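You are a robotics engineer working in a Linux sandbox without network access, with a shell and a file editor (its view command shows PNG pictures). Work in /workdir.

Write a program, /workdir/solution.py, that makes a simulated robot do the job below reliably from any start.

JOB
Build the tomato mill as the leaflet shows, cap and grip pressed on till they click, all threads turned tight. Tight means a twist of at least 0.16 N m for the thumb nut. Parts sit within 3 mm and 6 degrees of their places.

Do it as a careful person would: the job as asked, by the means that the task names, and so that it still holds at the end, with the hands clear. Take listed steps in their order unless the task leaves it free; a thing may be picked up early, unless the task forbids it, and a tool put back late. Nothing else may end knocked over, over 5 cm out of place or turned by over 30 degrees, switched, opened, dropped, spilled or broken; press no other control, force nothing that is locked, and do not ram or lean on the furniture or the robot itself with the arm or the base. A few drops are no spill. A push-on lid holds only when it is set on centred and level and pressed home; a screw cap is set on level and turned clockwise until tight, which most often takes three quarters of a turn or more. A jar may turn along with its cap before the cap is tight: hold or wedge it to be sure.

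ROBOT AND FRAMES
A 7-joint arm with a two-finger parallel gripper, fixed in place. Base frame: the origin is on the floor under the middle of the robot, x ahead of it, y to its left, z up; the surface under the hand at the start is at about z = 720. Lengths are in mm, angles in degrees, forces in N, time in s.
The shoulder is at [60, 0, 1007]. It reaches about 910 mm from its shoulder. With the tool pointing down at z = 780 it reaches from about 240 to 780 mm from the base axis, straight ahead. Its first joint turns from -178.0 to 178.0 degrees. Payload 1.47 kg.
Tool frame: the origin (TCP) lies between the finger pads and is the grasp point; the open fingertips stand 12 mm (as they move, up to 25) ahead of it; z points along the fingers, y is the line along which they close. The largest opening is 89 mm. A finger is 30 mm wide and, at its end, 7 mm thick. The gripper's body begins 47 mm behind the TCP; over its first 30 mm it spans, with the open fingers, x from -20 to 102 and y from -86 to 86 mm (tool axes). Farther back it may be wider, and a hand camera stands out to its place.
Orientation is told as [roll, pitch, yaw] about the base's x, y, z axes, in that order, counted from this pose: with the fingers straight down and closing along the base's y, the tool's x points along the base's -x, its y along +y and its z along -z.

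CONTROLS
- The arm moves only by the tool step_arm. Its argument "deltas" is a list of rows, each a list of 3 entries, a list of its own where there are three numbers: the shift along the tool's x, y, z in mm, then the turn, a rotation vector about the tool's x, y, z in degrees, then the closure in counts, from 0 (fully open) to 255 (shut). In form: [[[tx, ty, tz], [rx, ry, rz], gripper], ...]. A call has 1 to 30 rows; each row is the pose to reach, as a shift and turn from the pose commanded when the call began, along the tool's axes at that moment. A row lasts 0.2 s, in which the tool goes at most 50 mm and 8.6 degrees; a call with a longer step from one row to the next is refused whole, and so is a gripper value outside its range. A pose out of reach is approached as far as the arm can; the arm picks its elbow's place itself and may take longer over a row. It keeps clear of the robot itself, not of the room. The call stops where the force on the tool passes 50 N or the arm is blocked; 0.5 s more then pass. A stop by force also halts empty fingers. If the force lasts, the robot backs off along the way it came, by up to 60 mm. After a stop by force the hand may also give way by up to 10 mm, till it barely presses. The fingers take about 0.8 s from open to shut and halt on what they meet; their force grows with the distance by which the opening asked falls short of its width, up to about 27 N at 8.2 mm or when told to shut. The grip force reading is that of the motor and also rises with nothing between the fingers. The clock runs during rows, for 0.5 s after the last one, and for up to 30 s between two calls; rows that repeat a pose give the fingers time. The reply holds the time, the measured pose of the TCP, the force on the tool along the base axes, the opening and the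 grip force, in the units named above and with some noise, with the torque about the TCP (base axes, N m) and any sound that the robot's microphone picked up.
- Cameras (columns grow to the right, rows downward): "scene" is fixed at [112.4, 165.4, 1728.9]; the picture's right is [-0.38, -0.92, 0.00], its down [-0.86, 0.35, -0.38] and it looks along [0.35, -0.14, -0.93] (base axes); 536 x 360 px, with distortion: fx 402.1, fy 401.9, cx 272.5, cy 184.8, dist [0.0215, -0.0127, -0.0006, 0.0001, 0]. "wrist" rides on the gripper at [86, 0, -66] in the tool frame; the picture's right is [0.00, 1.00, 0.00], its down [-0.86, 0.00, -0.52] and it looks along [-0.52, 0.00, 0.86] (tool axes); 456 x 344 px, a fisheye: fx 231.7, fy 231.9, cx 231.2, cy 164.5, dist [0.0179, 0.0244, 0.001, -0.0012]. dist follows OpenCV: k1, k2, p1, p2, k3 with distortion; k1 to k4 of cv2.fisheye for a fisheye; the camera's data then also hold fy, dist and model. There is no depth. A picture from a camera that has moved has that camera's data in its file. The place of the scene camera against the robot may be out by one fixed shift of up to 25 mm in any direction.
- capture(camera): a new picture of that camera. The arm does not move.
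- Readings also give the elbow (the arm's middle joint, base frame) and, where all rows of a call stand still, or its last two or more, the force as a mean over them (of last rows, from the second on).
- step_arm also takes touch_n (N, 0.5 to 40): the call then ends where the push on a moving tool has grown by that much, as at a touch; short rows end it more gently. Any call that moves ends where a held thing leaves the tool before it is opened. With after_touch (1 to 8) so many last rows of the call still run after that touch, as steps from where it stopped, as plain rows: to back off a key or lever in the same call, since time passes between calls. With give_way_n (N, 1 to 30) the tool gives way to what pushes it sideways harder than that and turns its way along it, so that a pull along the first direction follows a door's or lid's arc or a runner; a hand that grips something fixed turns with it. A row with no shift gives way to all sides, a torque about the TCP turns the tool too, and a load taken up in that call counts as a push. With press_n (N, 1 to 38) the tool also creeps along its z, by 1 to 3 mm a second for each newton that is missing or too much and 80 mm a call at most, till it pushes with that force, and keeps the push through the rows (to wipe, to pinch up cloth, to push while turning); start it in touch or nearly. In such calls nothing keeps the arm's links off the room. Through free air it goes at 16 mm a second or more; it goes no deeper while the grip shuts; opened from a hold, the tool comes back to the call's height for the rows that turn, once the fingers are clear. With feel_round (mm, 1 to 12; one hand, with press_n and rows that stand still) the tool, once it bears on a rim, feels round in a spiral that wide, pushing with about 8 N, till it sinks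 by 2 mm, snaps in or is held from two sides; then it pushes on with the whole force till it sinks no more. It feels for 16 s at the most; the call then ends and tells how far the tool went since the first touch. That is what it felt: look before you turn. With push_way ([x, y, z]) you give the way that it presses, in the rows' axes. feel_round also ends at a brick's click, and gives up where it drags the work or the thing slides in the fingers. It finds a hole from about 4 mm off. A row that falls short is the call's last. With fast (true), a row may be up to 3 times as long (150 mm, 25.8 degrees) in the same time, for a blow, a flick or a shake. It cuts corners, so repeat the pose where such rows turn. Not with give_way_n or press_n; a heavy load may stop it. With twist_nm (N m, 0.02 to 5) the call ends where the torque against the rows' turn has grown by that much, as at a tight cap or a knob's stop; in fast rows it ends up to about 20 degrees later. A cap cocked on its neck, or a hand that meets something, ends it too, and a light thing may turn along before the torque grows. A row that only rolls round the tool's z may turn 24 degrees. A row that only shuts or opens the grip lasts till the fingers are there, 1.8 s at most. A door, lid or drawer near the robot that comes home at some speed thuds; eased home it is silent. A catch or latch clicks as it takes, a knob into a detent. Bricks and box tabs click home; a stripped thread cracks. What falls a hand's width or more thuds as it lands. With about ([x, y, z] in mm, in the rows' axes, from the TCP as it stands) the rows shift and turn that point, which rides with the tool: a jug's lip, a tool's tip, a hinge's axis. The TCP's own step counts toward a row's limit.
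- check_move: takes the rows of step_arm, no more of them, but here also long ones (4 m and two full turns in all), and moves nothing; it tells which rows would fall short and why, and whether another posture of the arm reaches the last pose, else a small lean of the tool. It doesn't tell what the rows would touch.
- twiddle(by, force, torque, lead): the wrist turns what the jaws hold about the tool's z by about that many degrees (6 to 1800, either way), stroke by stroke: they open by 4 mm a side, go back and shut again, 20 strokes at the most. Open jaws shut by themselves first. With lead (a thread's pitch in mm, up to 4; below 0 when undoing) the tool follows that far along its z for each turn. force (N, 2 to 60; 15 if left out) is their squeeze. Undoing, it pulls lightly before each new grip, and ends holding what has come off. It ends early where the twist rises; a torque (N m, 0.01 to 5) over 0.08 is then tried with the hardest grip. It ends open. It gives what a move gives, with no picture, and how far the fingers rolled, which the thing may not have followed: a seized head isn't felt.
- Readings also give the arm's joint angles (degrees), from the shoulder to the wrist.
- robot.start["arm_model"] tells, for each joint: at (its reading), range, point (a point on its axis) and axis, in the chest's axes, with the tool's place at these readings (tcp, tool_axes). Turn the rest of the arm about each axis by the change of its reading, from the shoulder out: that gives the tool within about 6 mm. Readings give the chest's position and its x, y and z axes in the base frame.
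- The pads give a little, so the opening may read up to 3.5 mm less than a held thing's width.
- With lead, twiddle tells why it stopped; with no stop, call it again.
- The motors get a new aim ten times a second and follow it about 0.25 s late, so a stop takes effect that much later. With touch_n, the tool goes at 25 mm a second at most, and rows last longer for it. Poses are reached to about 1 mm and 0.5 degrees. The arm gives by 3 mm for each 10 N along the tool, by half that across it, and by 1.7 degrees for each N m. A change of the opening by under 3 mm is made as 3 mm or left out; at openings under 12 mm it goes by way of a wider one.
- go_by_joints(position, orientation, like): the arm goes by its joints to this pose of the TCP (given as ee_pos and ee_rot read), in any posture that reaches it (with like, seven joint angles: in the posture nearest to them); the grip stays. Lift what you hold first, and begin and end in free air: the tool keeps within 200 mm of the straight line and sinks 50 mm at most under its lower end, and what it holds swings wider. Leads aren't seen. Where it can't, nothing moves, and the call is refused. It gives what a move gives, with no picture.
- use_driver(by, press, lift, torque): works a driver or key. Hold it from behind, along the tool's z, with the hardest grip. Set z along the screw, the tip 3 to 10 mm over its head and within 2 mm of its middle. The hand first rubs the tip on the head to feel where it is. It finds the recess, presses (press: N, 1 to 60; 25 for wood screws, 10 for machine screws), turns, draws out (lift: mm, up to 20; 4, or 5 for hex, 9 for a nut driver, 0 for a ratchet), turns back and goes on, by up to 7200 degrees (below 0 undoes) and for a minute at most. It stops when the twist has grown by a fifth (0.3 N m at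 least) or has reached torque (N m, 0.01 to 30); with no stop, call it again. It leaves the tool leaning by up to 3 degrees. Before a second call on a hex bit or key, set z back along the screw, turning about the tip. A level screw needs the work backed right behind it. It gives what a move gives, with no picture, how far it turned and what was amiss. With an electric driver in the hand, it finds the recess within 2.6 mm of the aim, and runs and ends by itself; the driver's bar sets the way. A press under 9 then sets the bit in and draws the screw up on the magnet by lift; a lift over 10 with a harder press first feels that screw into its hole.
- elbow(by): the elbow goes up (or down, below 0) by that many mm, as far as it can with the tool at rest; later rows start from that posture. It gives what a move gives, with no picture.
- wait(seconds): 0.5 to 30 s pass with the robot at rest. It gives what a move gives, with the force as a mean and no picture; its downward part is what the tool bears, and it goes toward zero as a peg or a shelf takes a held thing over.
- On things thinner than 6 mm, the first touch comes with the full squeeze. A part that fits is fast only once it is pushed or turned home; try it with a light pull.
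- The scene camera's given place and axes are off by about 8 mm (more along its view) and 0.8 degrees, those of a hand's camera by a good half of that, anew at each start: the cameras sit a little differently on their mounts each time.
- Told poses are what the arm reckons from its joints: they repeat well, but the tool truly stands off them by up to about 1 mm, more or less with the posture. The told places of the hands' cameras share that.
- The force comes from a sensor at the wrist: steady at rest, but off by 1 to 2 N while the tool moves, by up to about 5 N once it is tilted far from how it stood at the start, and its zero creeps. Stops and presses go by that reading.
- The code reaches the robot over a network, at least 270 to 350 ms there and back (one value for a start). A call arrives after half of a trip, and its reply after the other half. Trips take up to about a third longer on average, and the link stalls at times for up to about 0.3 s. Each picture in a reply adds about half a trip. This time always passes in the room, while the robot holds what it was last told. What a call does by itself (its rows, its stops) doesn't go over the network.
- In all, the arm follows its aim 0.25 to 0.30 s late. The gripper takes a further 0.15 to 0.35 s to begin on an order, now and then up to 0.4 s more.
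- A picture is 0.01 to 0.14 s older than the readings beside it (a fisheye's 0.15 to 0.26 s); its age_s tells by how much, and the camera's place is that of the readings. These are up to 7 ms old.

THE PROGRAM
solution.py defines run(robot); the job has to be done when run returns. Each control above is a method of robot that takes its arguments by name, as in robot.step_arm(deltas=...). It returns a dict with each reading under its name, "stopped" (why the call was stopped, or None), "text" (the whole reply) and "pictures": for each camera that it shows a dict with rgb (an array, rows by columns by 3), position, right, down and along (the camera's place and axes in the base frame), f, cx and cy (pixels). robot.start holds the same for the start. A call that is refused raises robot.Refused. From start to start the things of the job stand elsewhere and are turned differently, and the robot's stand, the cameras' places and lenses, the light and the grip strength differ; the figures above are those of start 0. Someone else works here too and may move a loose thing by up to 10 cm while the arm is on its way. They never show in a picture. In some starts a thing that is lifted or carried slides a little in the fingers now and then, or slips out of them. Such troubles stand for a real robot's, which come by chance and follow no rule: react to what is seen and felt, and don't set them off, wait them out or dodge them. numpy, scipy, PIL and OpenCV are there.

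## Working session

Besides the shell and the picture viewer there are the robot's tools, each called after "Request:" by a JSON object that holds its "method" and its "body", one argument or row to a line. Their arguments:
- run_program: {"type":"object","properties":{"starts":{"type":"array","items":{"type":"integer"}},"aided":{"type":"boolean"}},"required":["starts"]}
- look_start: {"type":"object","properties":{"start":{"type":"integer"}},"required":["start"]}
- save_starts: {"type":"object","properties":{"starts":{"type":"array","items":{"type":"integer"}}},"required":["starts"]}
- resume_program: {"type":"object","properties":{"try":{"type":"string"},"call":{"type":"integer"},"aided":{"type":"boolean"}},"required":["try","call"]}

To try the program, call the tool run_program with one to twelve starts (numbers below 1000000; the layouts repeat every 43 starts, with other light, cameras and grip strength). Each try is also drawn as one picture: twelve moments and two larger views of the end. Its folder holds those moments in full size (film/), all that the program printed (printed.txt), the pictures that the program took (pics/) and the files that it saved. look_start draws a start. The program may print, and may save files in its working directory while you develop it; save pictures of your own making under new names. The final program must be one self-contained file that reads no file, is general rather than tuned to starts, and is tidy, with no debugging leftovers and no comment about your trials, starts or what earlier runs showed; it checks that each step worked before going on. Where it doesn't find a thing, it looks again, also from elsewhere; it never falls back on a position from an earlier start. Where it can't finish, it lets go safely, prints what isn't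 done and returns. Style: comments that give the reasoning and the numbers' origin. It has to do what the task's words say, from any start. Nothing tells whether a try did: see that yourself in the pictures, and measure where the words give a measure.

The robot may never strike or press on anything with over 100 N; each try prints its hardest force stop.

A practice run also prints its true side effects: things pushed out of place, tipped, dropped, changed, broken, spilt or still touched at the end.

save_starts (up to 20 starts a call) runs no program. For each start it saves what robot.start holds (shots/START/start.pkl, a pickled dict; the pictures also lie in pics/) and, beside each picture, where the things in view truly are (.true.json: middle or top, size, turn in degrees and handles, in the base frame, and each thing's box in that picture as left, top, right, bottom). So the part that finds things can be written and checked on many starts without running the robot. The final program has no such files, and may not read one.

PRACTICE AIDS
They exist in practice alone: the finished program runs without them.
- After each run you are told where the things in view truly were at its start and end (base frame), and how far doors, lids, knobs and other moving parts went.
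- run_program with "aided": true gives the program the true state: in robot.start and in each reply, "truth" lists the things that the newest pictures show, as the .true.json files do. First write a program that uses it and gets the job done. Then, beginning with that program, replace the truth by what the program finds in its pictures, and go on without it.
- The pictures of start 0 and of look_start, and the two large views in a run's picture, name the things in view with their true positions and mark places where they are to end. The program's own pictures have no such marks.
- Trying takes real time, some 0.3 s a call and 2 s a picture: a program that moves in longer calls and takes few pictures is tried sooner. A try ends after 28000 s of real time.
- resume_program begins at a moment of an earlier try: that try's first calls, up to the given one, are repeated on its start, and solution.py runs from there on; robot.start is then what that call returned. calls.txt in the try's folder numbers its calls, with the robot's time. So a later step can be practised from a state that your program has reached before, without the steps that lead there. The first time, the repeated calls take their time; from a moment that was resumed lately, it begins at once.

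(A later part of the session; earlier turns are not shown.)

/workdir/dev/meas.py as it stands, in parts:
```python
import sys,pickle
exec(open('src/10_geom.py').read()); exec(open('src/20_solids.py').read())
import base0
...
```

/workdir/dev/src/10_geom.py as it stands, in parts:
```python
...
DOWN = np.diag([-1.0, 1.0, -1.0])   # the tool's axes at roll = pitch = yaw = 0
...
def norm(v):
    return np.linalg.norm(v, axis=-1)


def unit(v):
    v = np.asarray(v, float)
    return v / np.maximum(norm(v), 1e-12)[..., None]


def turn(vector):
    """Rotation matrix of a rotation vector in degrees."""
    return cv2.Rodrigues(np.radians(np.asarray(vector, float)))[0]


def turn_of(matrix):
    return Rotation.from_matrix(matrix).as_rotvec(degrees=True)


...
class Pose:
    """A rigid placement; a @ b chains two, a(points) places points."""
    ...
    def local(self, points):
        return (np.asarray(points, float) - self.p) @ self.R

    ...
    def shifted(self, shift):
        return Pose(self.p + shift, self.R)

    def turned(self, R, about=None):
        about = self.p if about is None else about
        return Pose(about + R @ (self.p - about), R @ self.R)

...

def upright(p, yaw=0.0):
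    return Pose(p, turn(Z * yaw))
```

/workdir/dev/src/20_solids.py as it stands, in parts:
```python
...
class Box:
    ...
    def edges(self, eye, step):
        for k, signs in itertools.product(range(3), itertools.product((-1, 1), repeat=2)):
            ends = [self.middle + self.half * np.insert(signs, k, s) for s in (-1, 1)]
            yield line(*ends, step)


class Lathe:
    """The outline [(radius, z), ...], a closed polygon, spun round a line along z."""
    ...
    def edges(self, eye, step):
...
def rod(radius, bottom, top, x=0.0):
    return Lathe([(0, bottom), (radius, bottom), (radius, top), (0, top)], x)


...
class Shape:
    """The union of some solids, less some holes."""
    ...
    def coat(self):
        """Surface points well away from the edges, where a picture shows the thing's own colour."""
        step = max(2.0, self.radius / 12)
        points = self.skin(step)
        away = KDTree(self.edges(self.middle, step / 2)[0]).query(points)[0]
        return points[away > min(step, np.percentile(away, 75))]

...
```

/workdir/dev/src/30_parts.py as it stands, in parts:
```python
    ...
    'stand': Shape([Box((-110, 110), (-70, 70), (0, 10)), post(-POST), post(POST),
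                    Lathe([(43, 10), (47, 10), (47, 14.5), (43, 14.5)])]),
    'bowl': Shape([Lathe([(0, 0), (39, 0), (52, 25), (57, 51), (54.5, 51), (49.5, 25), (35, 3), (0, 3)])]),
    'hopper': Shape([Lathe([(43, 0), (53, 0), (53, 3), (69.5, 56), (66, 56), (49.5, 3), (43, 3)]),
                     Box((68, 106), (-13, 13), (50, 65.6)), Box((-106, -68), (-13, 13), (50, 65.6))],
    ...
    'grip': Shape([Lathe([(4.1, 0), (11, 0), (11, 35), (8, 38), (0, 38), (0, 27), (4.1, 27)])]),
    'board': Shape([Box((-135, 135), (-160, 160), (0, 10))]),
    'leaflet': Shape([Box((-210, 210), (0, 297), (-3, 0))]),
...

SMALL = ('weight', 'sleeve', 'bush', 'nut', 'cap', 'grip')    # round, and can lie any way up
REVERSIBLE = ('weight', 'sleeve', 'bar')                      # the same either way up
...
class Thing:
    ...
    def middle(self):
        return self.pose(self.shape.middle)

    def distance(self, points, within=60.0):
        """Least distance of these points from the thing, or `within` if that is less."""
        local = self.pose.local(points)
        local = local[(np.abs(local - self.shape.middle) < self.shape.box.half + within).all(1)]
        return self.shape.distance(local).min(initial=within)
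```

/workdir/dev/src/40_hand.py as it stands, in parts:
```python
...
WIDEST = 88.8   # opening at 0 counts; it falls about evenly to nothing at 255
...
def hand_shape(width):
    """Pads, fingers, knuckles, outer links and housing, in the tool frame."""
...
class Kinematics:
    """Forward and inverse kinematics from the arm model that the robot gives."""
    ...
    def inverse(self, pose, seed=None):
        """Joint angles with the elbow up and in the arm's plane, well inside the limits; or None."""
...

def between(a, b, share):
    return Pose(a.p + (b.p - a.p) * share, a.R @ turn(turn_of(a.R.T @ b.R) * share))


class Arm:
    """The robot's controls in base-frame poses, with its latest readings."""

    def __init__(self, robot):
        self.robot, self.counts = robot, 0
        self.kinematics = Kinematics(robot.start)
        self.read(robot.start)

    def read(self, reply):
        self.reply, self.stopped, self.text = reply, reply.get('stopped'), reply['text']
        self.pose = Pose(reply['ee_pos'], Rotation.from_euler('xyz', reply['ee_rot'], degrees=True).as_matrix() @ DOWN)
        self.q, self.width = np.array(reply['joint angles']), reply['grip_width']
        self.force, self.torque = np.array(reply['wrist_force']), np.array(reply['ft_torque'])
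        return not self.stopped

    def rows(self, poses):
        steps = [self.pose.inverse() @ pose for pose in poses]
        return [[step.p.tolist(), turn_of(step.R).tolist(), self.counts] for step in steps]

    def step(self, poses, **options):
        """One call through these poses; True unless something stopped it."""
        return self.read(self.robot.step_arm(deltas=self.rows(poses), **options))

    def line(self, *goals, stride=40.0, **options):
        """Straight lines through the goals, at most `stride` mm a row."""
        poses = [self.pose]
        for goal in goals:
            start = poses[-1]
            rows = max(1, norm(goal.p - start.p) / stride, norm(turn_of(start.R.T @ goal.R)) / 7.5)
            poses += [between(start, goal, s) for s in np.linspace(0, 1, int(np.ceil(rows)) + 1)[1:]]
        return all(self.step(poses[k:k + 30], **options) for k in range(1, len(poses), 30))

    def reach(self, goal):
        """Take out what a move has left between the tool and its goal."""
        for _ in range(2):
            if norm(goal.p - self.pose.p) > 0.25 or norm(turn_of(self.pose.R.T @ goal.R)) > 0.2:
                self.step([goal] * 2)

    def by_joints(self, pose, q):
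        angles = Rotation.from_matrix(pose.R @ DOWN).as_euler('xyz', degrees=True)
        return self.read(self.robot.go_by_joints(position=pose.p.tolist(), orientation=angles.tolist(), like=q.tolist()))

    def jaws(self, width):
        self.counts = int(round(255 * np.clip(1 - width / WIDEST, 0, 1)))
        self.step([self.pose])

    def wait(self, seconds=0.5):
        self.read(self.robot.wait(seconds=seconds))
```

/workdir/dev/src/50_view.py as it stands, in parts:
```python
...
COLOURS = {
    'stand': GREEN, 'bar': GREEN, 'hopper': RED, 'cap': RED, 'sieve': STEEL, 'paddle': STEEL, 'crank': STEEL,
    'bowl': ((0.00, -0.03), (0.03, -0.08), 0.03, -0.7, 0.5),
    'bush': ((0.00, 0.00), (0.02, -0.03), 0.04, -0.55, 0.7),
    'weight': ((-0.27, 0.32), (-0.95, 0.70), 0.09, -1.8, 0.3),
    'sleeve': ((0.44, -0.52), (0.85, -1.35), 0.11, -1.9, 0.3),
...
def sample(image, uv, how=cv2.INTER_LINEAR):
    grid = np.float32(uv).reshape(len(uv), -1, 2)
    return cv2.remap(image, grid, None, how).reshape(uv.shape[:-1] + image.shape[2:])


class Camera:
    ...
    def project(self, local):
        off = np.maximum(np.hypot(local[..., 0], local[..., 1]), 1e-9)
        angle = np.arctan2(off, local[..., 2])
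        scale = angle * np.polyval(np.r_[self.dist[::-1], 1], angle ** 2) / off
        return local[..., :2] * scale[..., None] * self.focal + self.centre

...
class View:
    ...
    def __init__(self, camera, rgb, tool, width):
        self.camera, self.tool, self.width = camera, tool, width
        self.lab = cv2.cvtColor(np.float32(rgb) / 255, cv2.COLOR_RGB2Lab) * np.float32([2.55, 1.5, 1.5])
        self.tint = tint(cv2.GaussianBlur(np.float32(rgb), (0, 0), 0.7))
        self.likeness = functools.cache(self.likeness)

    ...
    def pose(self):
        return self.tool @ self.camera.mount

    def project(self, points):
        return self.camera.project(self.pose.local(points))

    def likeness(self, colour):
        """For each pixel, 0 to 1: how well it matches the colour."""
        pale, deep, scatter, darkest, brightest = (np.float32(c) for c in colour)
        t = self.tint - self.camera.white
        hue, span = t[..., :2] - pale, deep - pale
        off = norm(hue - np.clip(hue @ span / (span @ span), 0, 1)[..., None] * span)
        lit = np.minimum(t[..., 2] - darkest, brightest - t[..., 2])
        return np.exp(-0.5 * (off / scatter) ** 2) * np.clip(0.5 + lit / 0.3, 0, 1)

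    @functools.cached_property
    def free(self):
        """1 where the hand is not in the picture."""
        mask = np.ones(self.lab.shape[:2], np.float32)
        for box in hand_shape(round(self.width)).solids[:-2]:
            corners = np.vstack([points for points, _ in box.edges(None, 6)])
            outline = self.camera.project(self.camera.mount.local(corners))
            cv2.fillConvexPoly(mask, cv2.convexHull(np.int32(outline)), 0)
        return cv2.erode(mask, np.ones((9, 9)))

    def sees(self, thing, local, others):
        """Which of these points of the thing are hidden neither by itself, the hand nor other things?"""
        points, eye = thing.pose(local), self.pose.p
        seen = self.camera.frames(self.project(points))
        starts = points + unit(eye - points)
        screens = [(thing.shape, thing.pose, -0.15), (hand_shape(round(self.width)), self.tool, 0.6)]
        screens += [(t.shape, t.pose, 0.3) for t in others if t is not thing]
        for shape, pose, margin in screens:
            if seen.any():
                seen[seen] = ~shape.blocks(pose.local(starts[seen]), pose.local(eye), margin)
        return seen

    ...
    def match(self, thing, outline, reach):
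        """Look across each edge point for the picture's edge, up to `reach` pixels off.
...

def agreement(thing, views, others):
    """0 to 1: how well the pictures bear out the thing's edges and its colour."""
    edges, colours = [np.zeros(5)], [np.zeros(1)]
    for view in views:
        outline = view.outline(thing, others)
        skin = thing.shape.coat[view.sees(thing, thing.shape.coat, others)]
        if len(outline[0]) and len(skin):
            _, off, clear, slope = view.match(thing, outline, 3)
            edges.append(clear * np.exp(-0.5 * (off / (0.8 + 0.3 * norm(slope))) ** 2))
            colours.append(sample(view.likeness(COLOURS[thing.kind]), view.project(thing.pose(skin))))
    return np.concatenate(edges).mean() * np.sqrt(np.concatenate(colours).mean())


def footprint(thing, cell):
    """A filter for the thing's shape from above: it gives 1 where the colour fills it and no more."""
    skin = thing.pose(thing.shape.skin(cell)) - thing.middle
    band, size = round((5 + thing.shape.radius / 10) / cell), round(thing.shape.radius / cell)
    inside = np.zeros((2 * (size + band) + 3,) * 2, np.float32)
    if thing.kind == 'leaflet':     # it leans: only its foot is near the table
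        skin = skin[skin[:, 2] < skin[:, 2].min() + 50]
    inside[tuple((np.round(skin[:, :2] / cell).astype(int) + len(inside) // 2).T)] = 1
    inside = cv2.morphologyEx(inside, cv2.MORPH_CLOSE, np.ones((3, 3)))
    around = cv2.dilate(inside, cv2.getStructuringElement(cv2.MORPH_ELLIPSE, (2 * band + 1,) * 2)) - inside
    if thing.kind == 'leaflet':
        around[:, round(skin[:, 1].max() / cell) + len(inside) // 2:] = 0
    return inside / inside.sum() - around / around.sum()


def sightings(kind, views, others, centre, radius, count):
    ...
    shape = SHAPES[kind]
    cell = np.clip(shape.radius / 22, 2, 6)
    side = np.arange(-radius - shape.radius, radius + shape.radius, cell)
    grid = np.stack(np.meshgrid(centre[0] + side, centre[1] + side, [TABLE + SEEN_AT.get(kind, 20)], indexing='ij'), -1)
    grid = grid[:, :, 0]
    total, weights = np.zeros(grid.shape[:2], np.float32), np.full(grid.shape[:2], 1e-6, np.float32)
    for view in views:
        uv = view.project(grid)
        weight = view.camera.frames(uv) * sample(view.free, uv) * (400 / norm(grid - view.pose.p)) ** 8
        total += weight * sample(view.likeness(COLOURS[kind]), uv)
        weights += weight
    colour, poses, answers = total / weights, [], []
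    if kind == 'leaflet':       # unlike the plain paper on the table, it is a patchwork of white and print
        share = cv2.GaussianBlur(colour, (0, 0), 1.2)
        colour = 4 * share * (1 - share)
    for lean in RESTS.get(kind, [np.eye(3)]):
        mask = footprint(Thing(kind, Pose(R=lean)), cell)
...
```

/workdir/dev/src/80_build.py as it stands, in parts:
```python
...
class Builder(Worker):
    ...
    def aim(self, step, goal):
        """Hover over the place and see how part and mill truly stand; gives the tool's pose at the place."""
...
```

View /workdir/v/a.png

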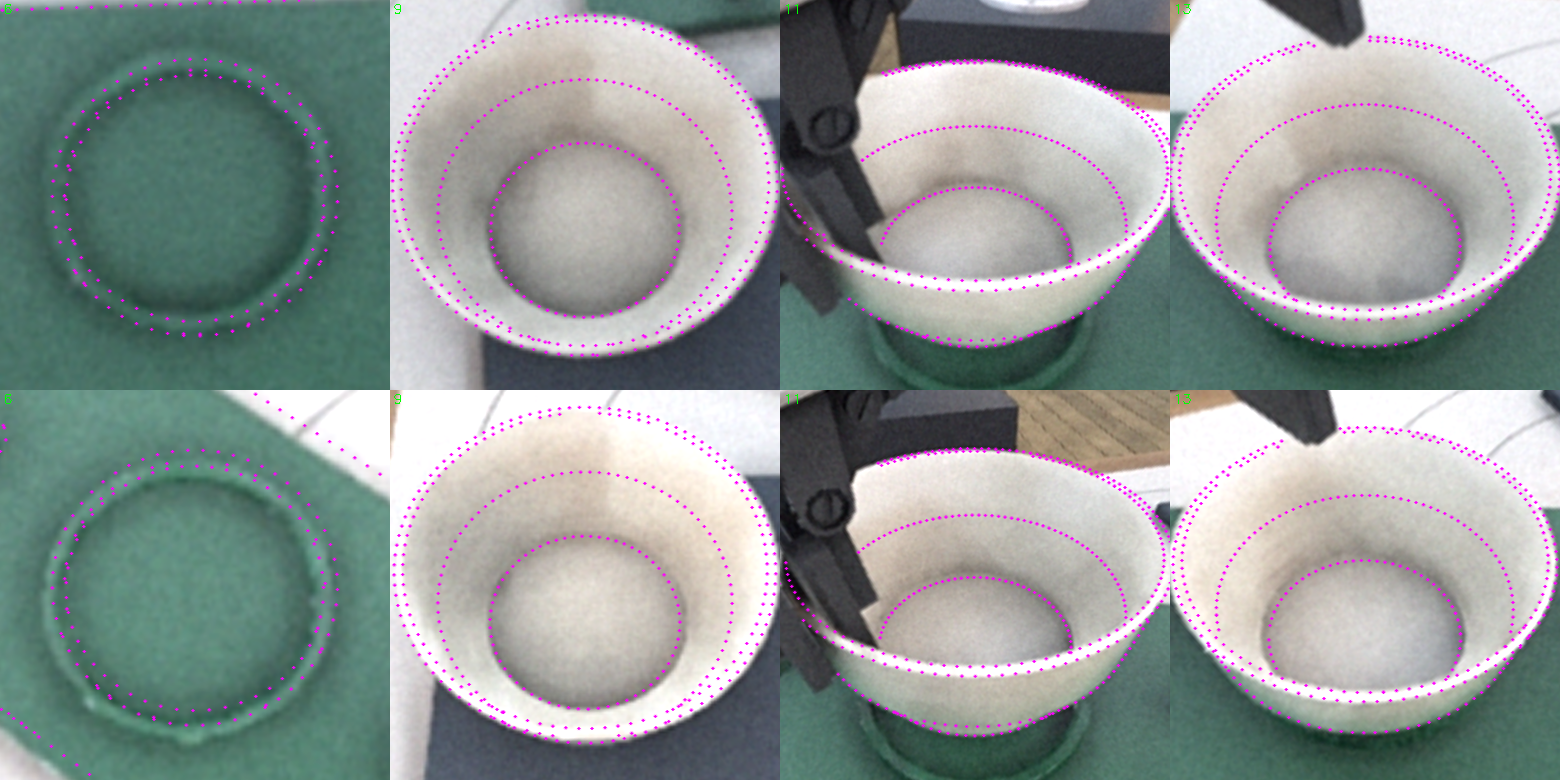

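```bash
cd /workdir/dev; cp -r src src_v1
python - <<'EOF'
import re
def sub(f,a,b,n=1):
    s=open('src/'+f).read(); assert s.count(a)>=1,(f,a); open('src/'+f,'w').write(s.replace(a,b,n))
sub('30_parts.py',"Lathe([(43, 10), (47, 10), (47, 14.5), (43, 14.5)])","Lathe([(42.5, 10), (46.5, 10), (46.5, 14.5), (42.5, 14.5)])")
sub('30_parts.py',"(57, 51), (54.5, 51), (49.5, 25), (35, 3), (0, 3)","(57, 50.5), (54, 50.5), (35.5, 4), (0, 4)")
sub('30_parts.py',"(69.5, 56), (66, 56), (49.5, 3), (43, 3)","(69.7, 55.5), (66, 55.5), (49.5, 3), (43, 3)")
sub('30_parts.py',"    'board': Shape(","    'peg': Shape([rod(6, 0, 17)]),\n    'board': Shape(")
s=open('src/40_hand.py').read()
s=s[:s.index('class Arm:')]+'''class Arm:
    """The robot's controls in base-frame poses, with its latest readings."""

    def __init__(self, robot):
        self.robot, self.counts = robot, 0
        self.kinematics = Kinematics(robot.start)
        self.read(robot.start)

    def read(self, reply, aim=None):
        """Take in a reply; True unless the call was stopped."""
        self.stopped, self.text = reply.get('stopped'), reply['text']
        self.pose = Pose(reply['ee_pos'], Rotation.from_euler('xyz', reply['ee_rot'], degrees=True).as_matrix() @ DOWN)
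        self.q, self.width = np.array(reply['joint angles']), reply['grip_width']
        # Rows count from the pose last commanded, about which the tool scatters by up to 1 mm.
        # Where that pose is not known, as after a stop, the measured one stands in for it.
        known = aim and not self.stopped and norm(aim.p - self.pose.p) < 1.8 and twist(aim, self.pose) < 1
        self.aim = aim if known else self.pose
        return not self.stopped

    def step(self, poses, **options):
        """One call through these poses."""
        steps = [self.aim.inverse() @ pose for pose in poses]
        rows = [[step.p.tolist(), turn_of(step.R).tolist(), self.counts] for step in steps]
        yields = 'give_way_n' in options or 'press_n' in options
        return self.read(self.robot.step_arm(deltas=rows, **options), None if yields else poses[-1])

    def line(self, goal, stride=40.0, **options):
        """Straight to the goal, at most `stride` mm a row."""
        rows = int(max(norm(goal.p - self.aim.p) / stride, twist(self.aim, goal) / 7.5)) + 1
        poses = [between(self.aim, goal, share) for share in np.linspace(0, 1, rows + 1)[1:]]
        return all(self.step(poses[k:k + 30], **options) for k in range(0, rows, 30))

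    def sink(self, height):
        """Slowly down to this height, giving way sideways, till something pushes back with 6 N."""
        while (left := self.aim.p[2] - height) > 1.5:
            if not self.line(self.aim.shifted(-Z * min(left, 47)), 1.6, touch_n=6, give_way_n=1.5) or left < 47:
                break

    def press(self, force, rows, **options):
        """Push straight down with this force."""
        return self.step([self.aim] * rows, press_n=force, push_way=(-self.aim.R[2]).tolist(), **options)

    def by_joints(self, pose, q):
        angles = Rotation.from_matrix(pose.R @ DOWN).as_euler('xyz', degrees=True)
        return self.read(self.robot.go_by_joints(position=pose.p.tolist(), orientation=angles.tolist(), like=q.tolist()), pose)

    def jaws(self, width):
        self.counts = int(round(255 * np.clip(1 - width / WIDEST, 0, 1)))
        self.step([self.aim])

    def wait(self, seconds):
        self.read(self.robot.wait(seconds=seconds), self.aim)


'''
s=s.replace('''def between(a, b, share):
    return Pose(a.p + (b.p - a.p) * share, a.R @ turn(turn_of(a.R.T @ b.R) * share))


''','')
open('src/40_hand.py','w').write(s)
sub('10_geom.py','''def upright(p, yaw=0.0):
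    return Pose(p, turn(Z * yaw))
''','''def upright(p, yaw=0.0):
    return Pose(p, turn(Z * yaw))


def twist(a, b):
    """The angle by which two poses are turned against each other."""
    return norm(turn_of(a.R.T @ b.R))


def between(a, b, share):
    return Pose(a.p + (b.p - a.p) * share, a.R @ turn(turn_of(a.R.T @ b.R) * share))
''')
# --- views
sub('50_view.py',"""        self.camera, self.tool, self.width = camera, tool, width
""","""        self.camera, self.tool, self.width = camera, tool, width
        self.load = []      # what the hand held then, once that is known
""")
sub('50_view.py',"for t in others if t is not thing]\n        for shape, pose, margin","for t in others + self.load if t is not thing]\n        for shape, pose, margin")
s=open('src/50_view.py').read()
a=s.index("    @functools.cached_property\n    def free(self)"); b=s.index("    def sees(self")
s=s[:a]+'''    def blank(self, mask, solids, pose):
        """Set the mask to 0 where these solids are in the picture."""
        eye = pose.local(self.pose.p)
        for solid in solids:
            points = self.pose.local(pose(np.vstack([points for points, _ in solid.edges(eye, 8)])))
            if (ahead := points[:, 2] > 0).any():
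                cv2.fillConvexPoly(mask, cv2.convexHull(np.int32(self.camera.project(points[ahead]))), 0)
        return mask

    @functools.cached_property
    def free(self):
        """1 where the hand is not in the picture."""
        mask = self.blank(np.ones(self.lab.shape[:2], np.float32), hand_shape(round(self.width)).solids[:-2], self.tool)
        return cv2.erode(mask, np.ones((9, 9)))

    def unexplained(self, things):
        """1 where the picture shows neither the hand nor a part that is known already."""
        mask = self.free.copy()
        for thing in things + self.load:
            if thing.kind in COUNT:
                self.blank(mask, thing.shape.solids, thing.pose)
        return mask

'''+s[b:]
s=s.replace("sample(view.free, uv) * (400","sample(view.unexplained(others), uv) * (400")
a=s.index("def agreement("); b=s.index("def footprint(")
s=s[:a]+'''def edge_agreement(thing, views, others):
    """0 to 1: how well the pictures bear out the thing's edges."""
    marks = [np.zeros(5)]
    for view in views:
        outline = view.outline(thing, others)
        if len(outline[0]):
            _, off, clear, slope = view.match(thing, outline, 3)
            marks.append(clear * np.exp(-0.5 * (off / (0.8 + 0.3 * norm(slope))) ** 2))
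    return np.concatenate(marks).mean()


def agreement(thing, views, others):
    """0 to 1: how well the pictures bear out the thing's edges and its colour."""
    colours = [np.zeros(1)]
    for view in views:
        skin = thing.shape.coat[view.sees(thing, thing.shape.coat, others)]
        if len(skin):
            colours.append(sample(view.likeness(COLOURS[thing.kind]), view.project(thing.pose(skin))))
    return edge_agreement(thing, views, others) * np.sqrt(np.concatenate(colours).mean())


def wrong_end(thing, views):
    """Is the dark mouth of a cap or grip at the end that was taken for the closed one?"""
    ring, doubt = [turn(Z * a)[:, 0] * 6.5 for a in range(0, 360, 30)], 0.0
    for view, (z, side) in itertools.product(views, ((0, -1), (2 * thing.shape.middle[2], 1))):
        facing = side * unit(view.pose.p - thing.pose(Z * z)) @ thing.pose.axis
        if facing > 0.15:
            light = sample(view.tint, view.project(thing.pose(np.vstack([0 * X, ring]) + Z * z)))[:, 2]
            # A mouth is a good 0.4 darker in log brightness than the face round it, a closed end not at all.
            doubt += side * facing * (min(np.median(light[1:]) - light[0], 0.6) - 0.2)
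    return doubt > 0


'''+s[b:]
open('src/50_view.py','w').write(s)
sub('30_parts.py',"SMALL = (","""# How many there are of each part; in this order they are looked for, the easiest first.
COUNT = {'hopper': 1, 'bowl': 1, 'paddle': 1, 'sieve': 1, 'bar': 1, 'weight': 1,
         'sleeve': 2, 'nut': 2, 'cap': 1, 'bush': 1, 'crank': 1, 'grip': 1}
SMALL = (""")
sub('30_parts.py',"    def distance(self, points, within=60.0):",'''    def turn_over(self):
        self.pose = self.pose @ Pose().turned(turn(X * 180), self.shape.middle)

    def distance(self, points, within=60.0):''')
EOF
grep -n "def free" -A3 src/50_view.py | head
```

```text
96:    def free(self):
97-        """1 where the hand is not in the picture."""
98-        mask = self.blank(np.ones(self.lab.shape[:2], np.float32), hand_shape(round(self.width)).solids[:-2], self.tool)
99-        return cv2.erode(mask, np.ones((9, 9)))
```

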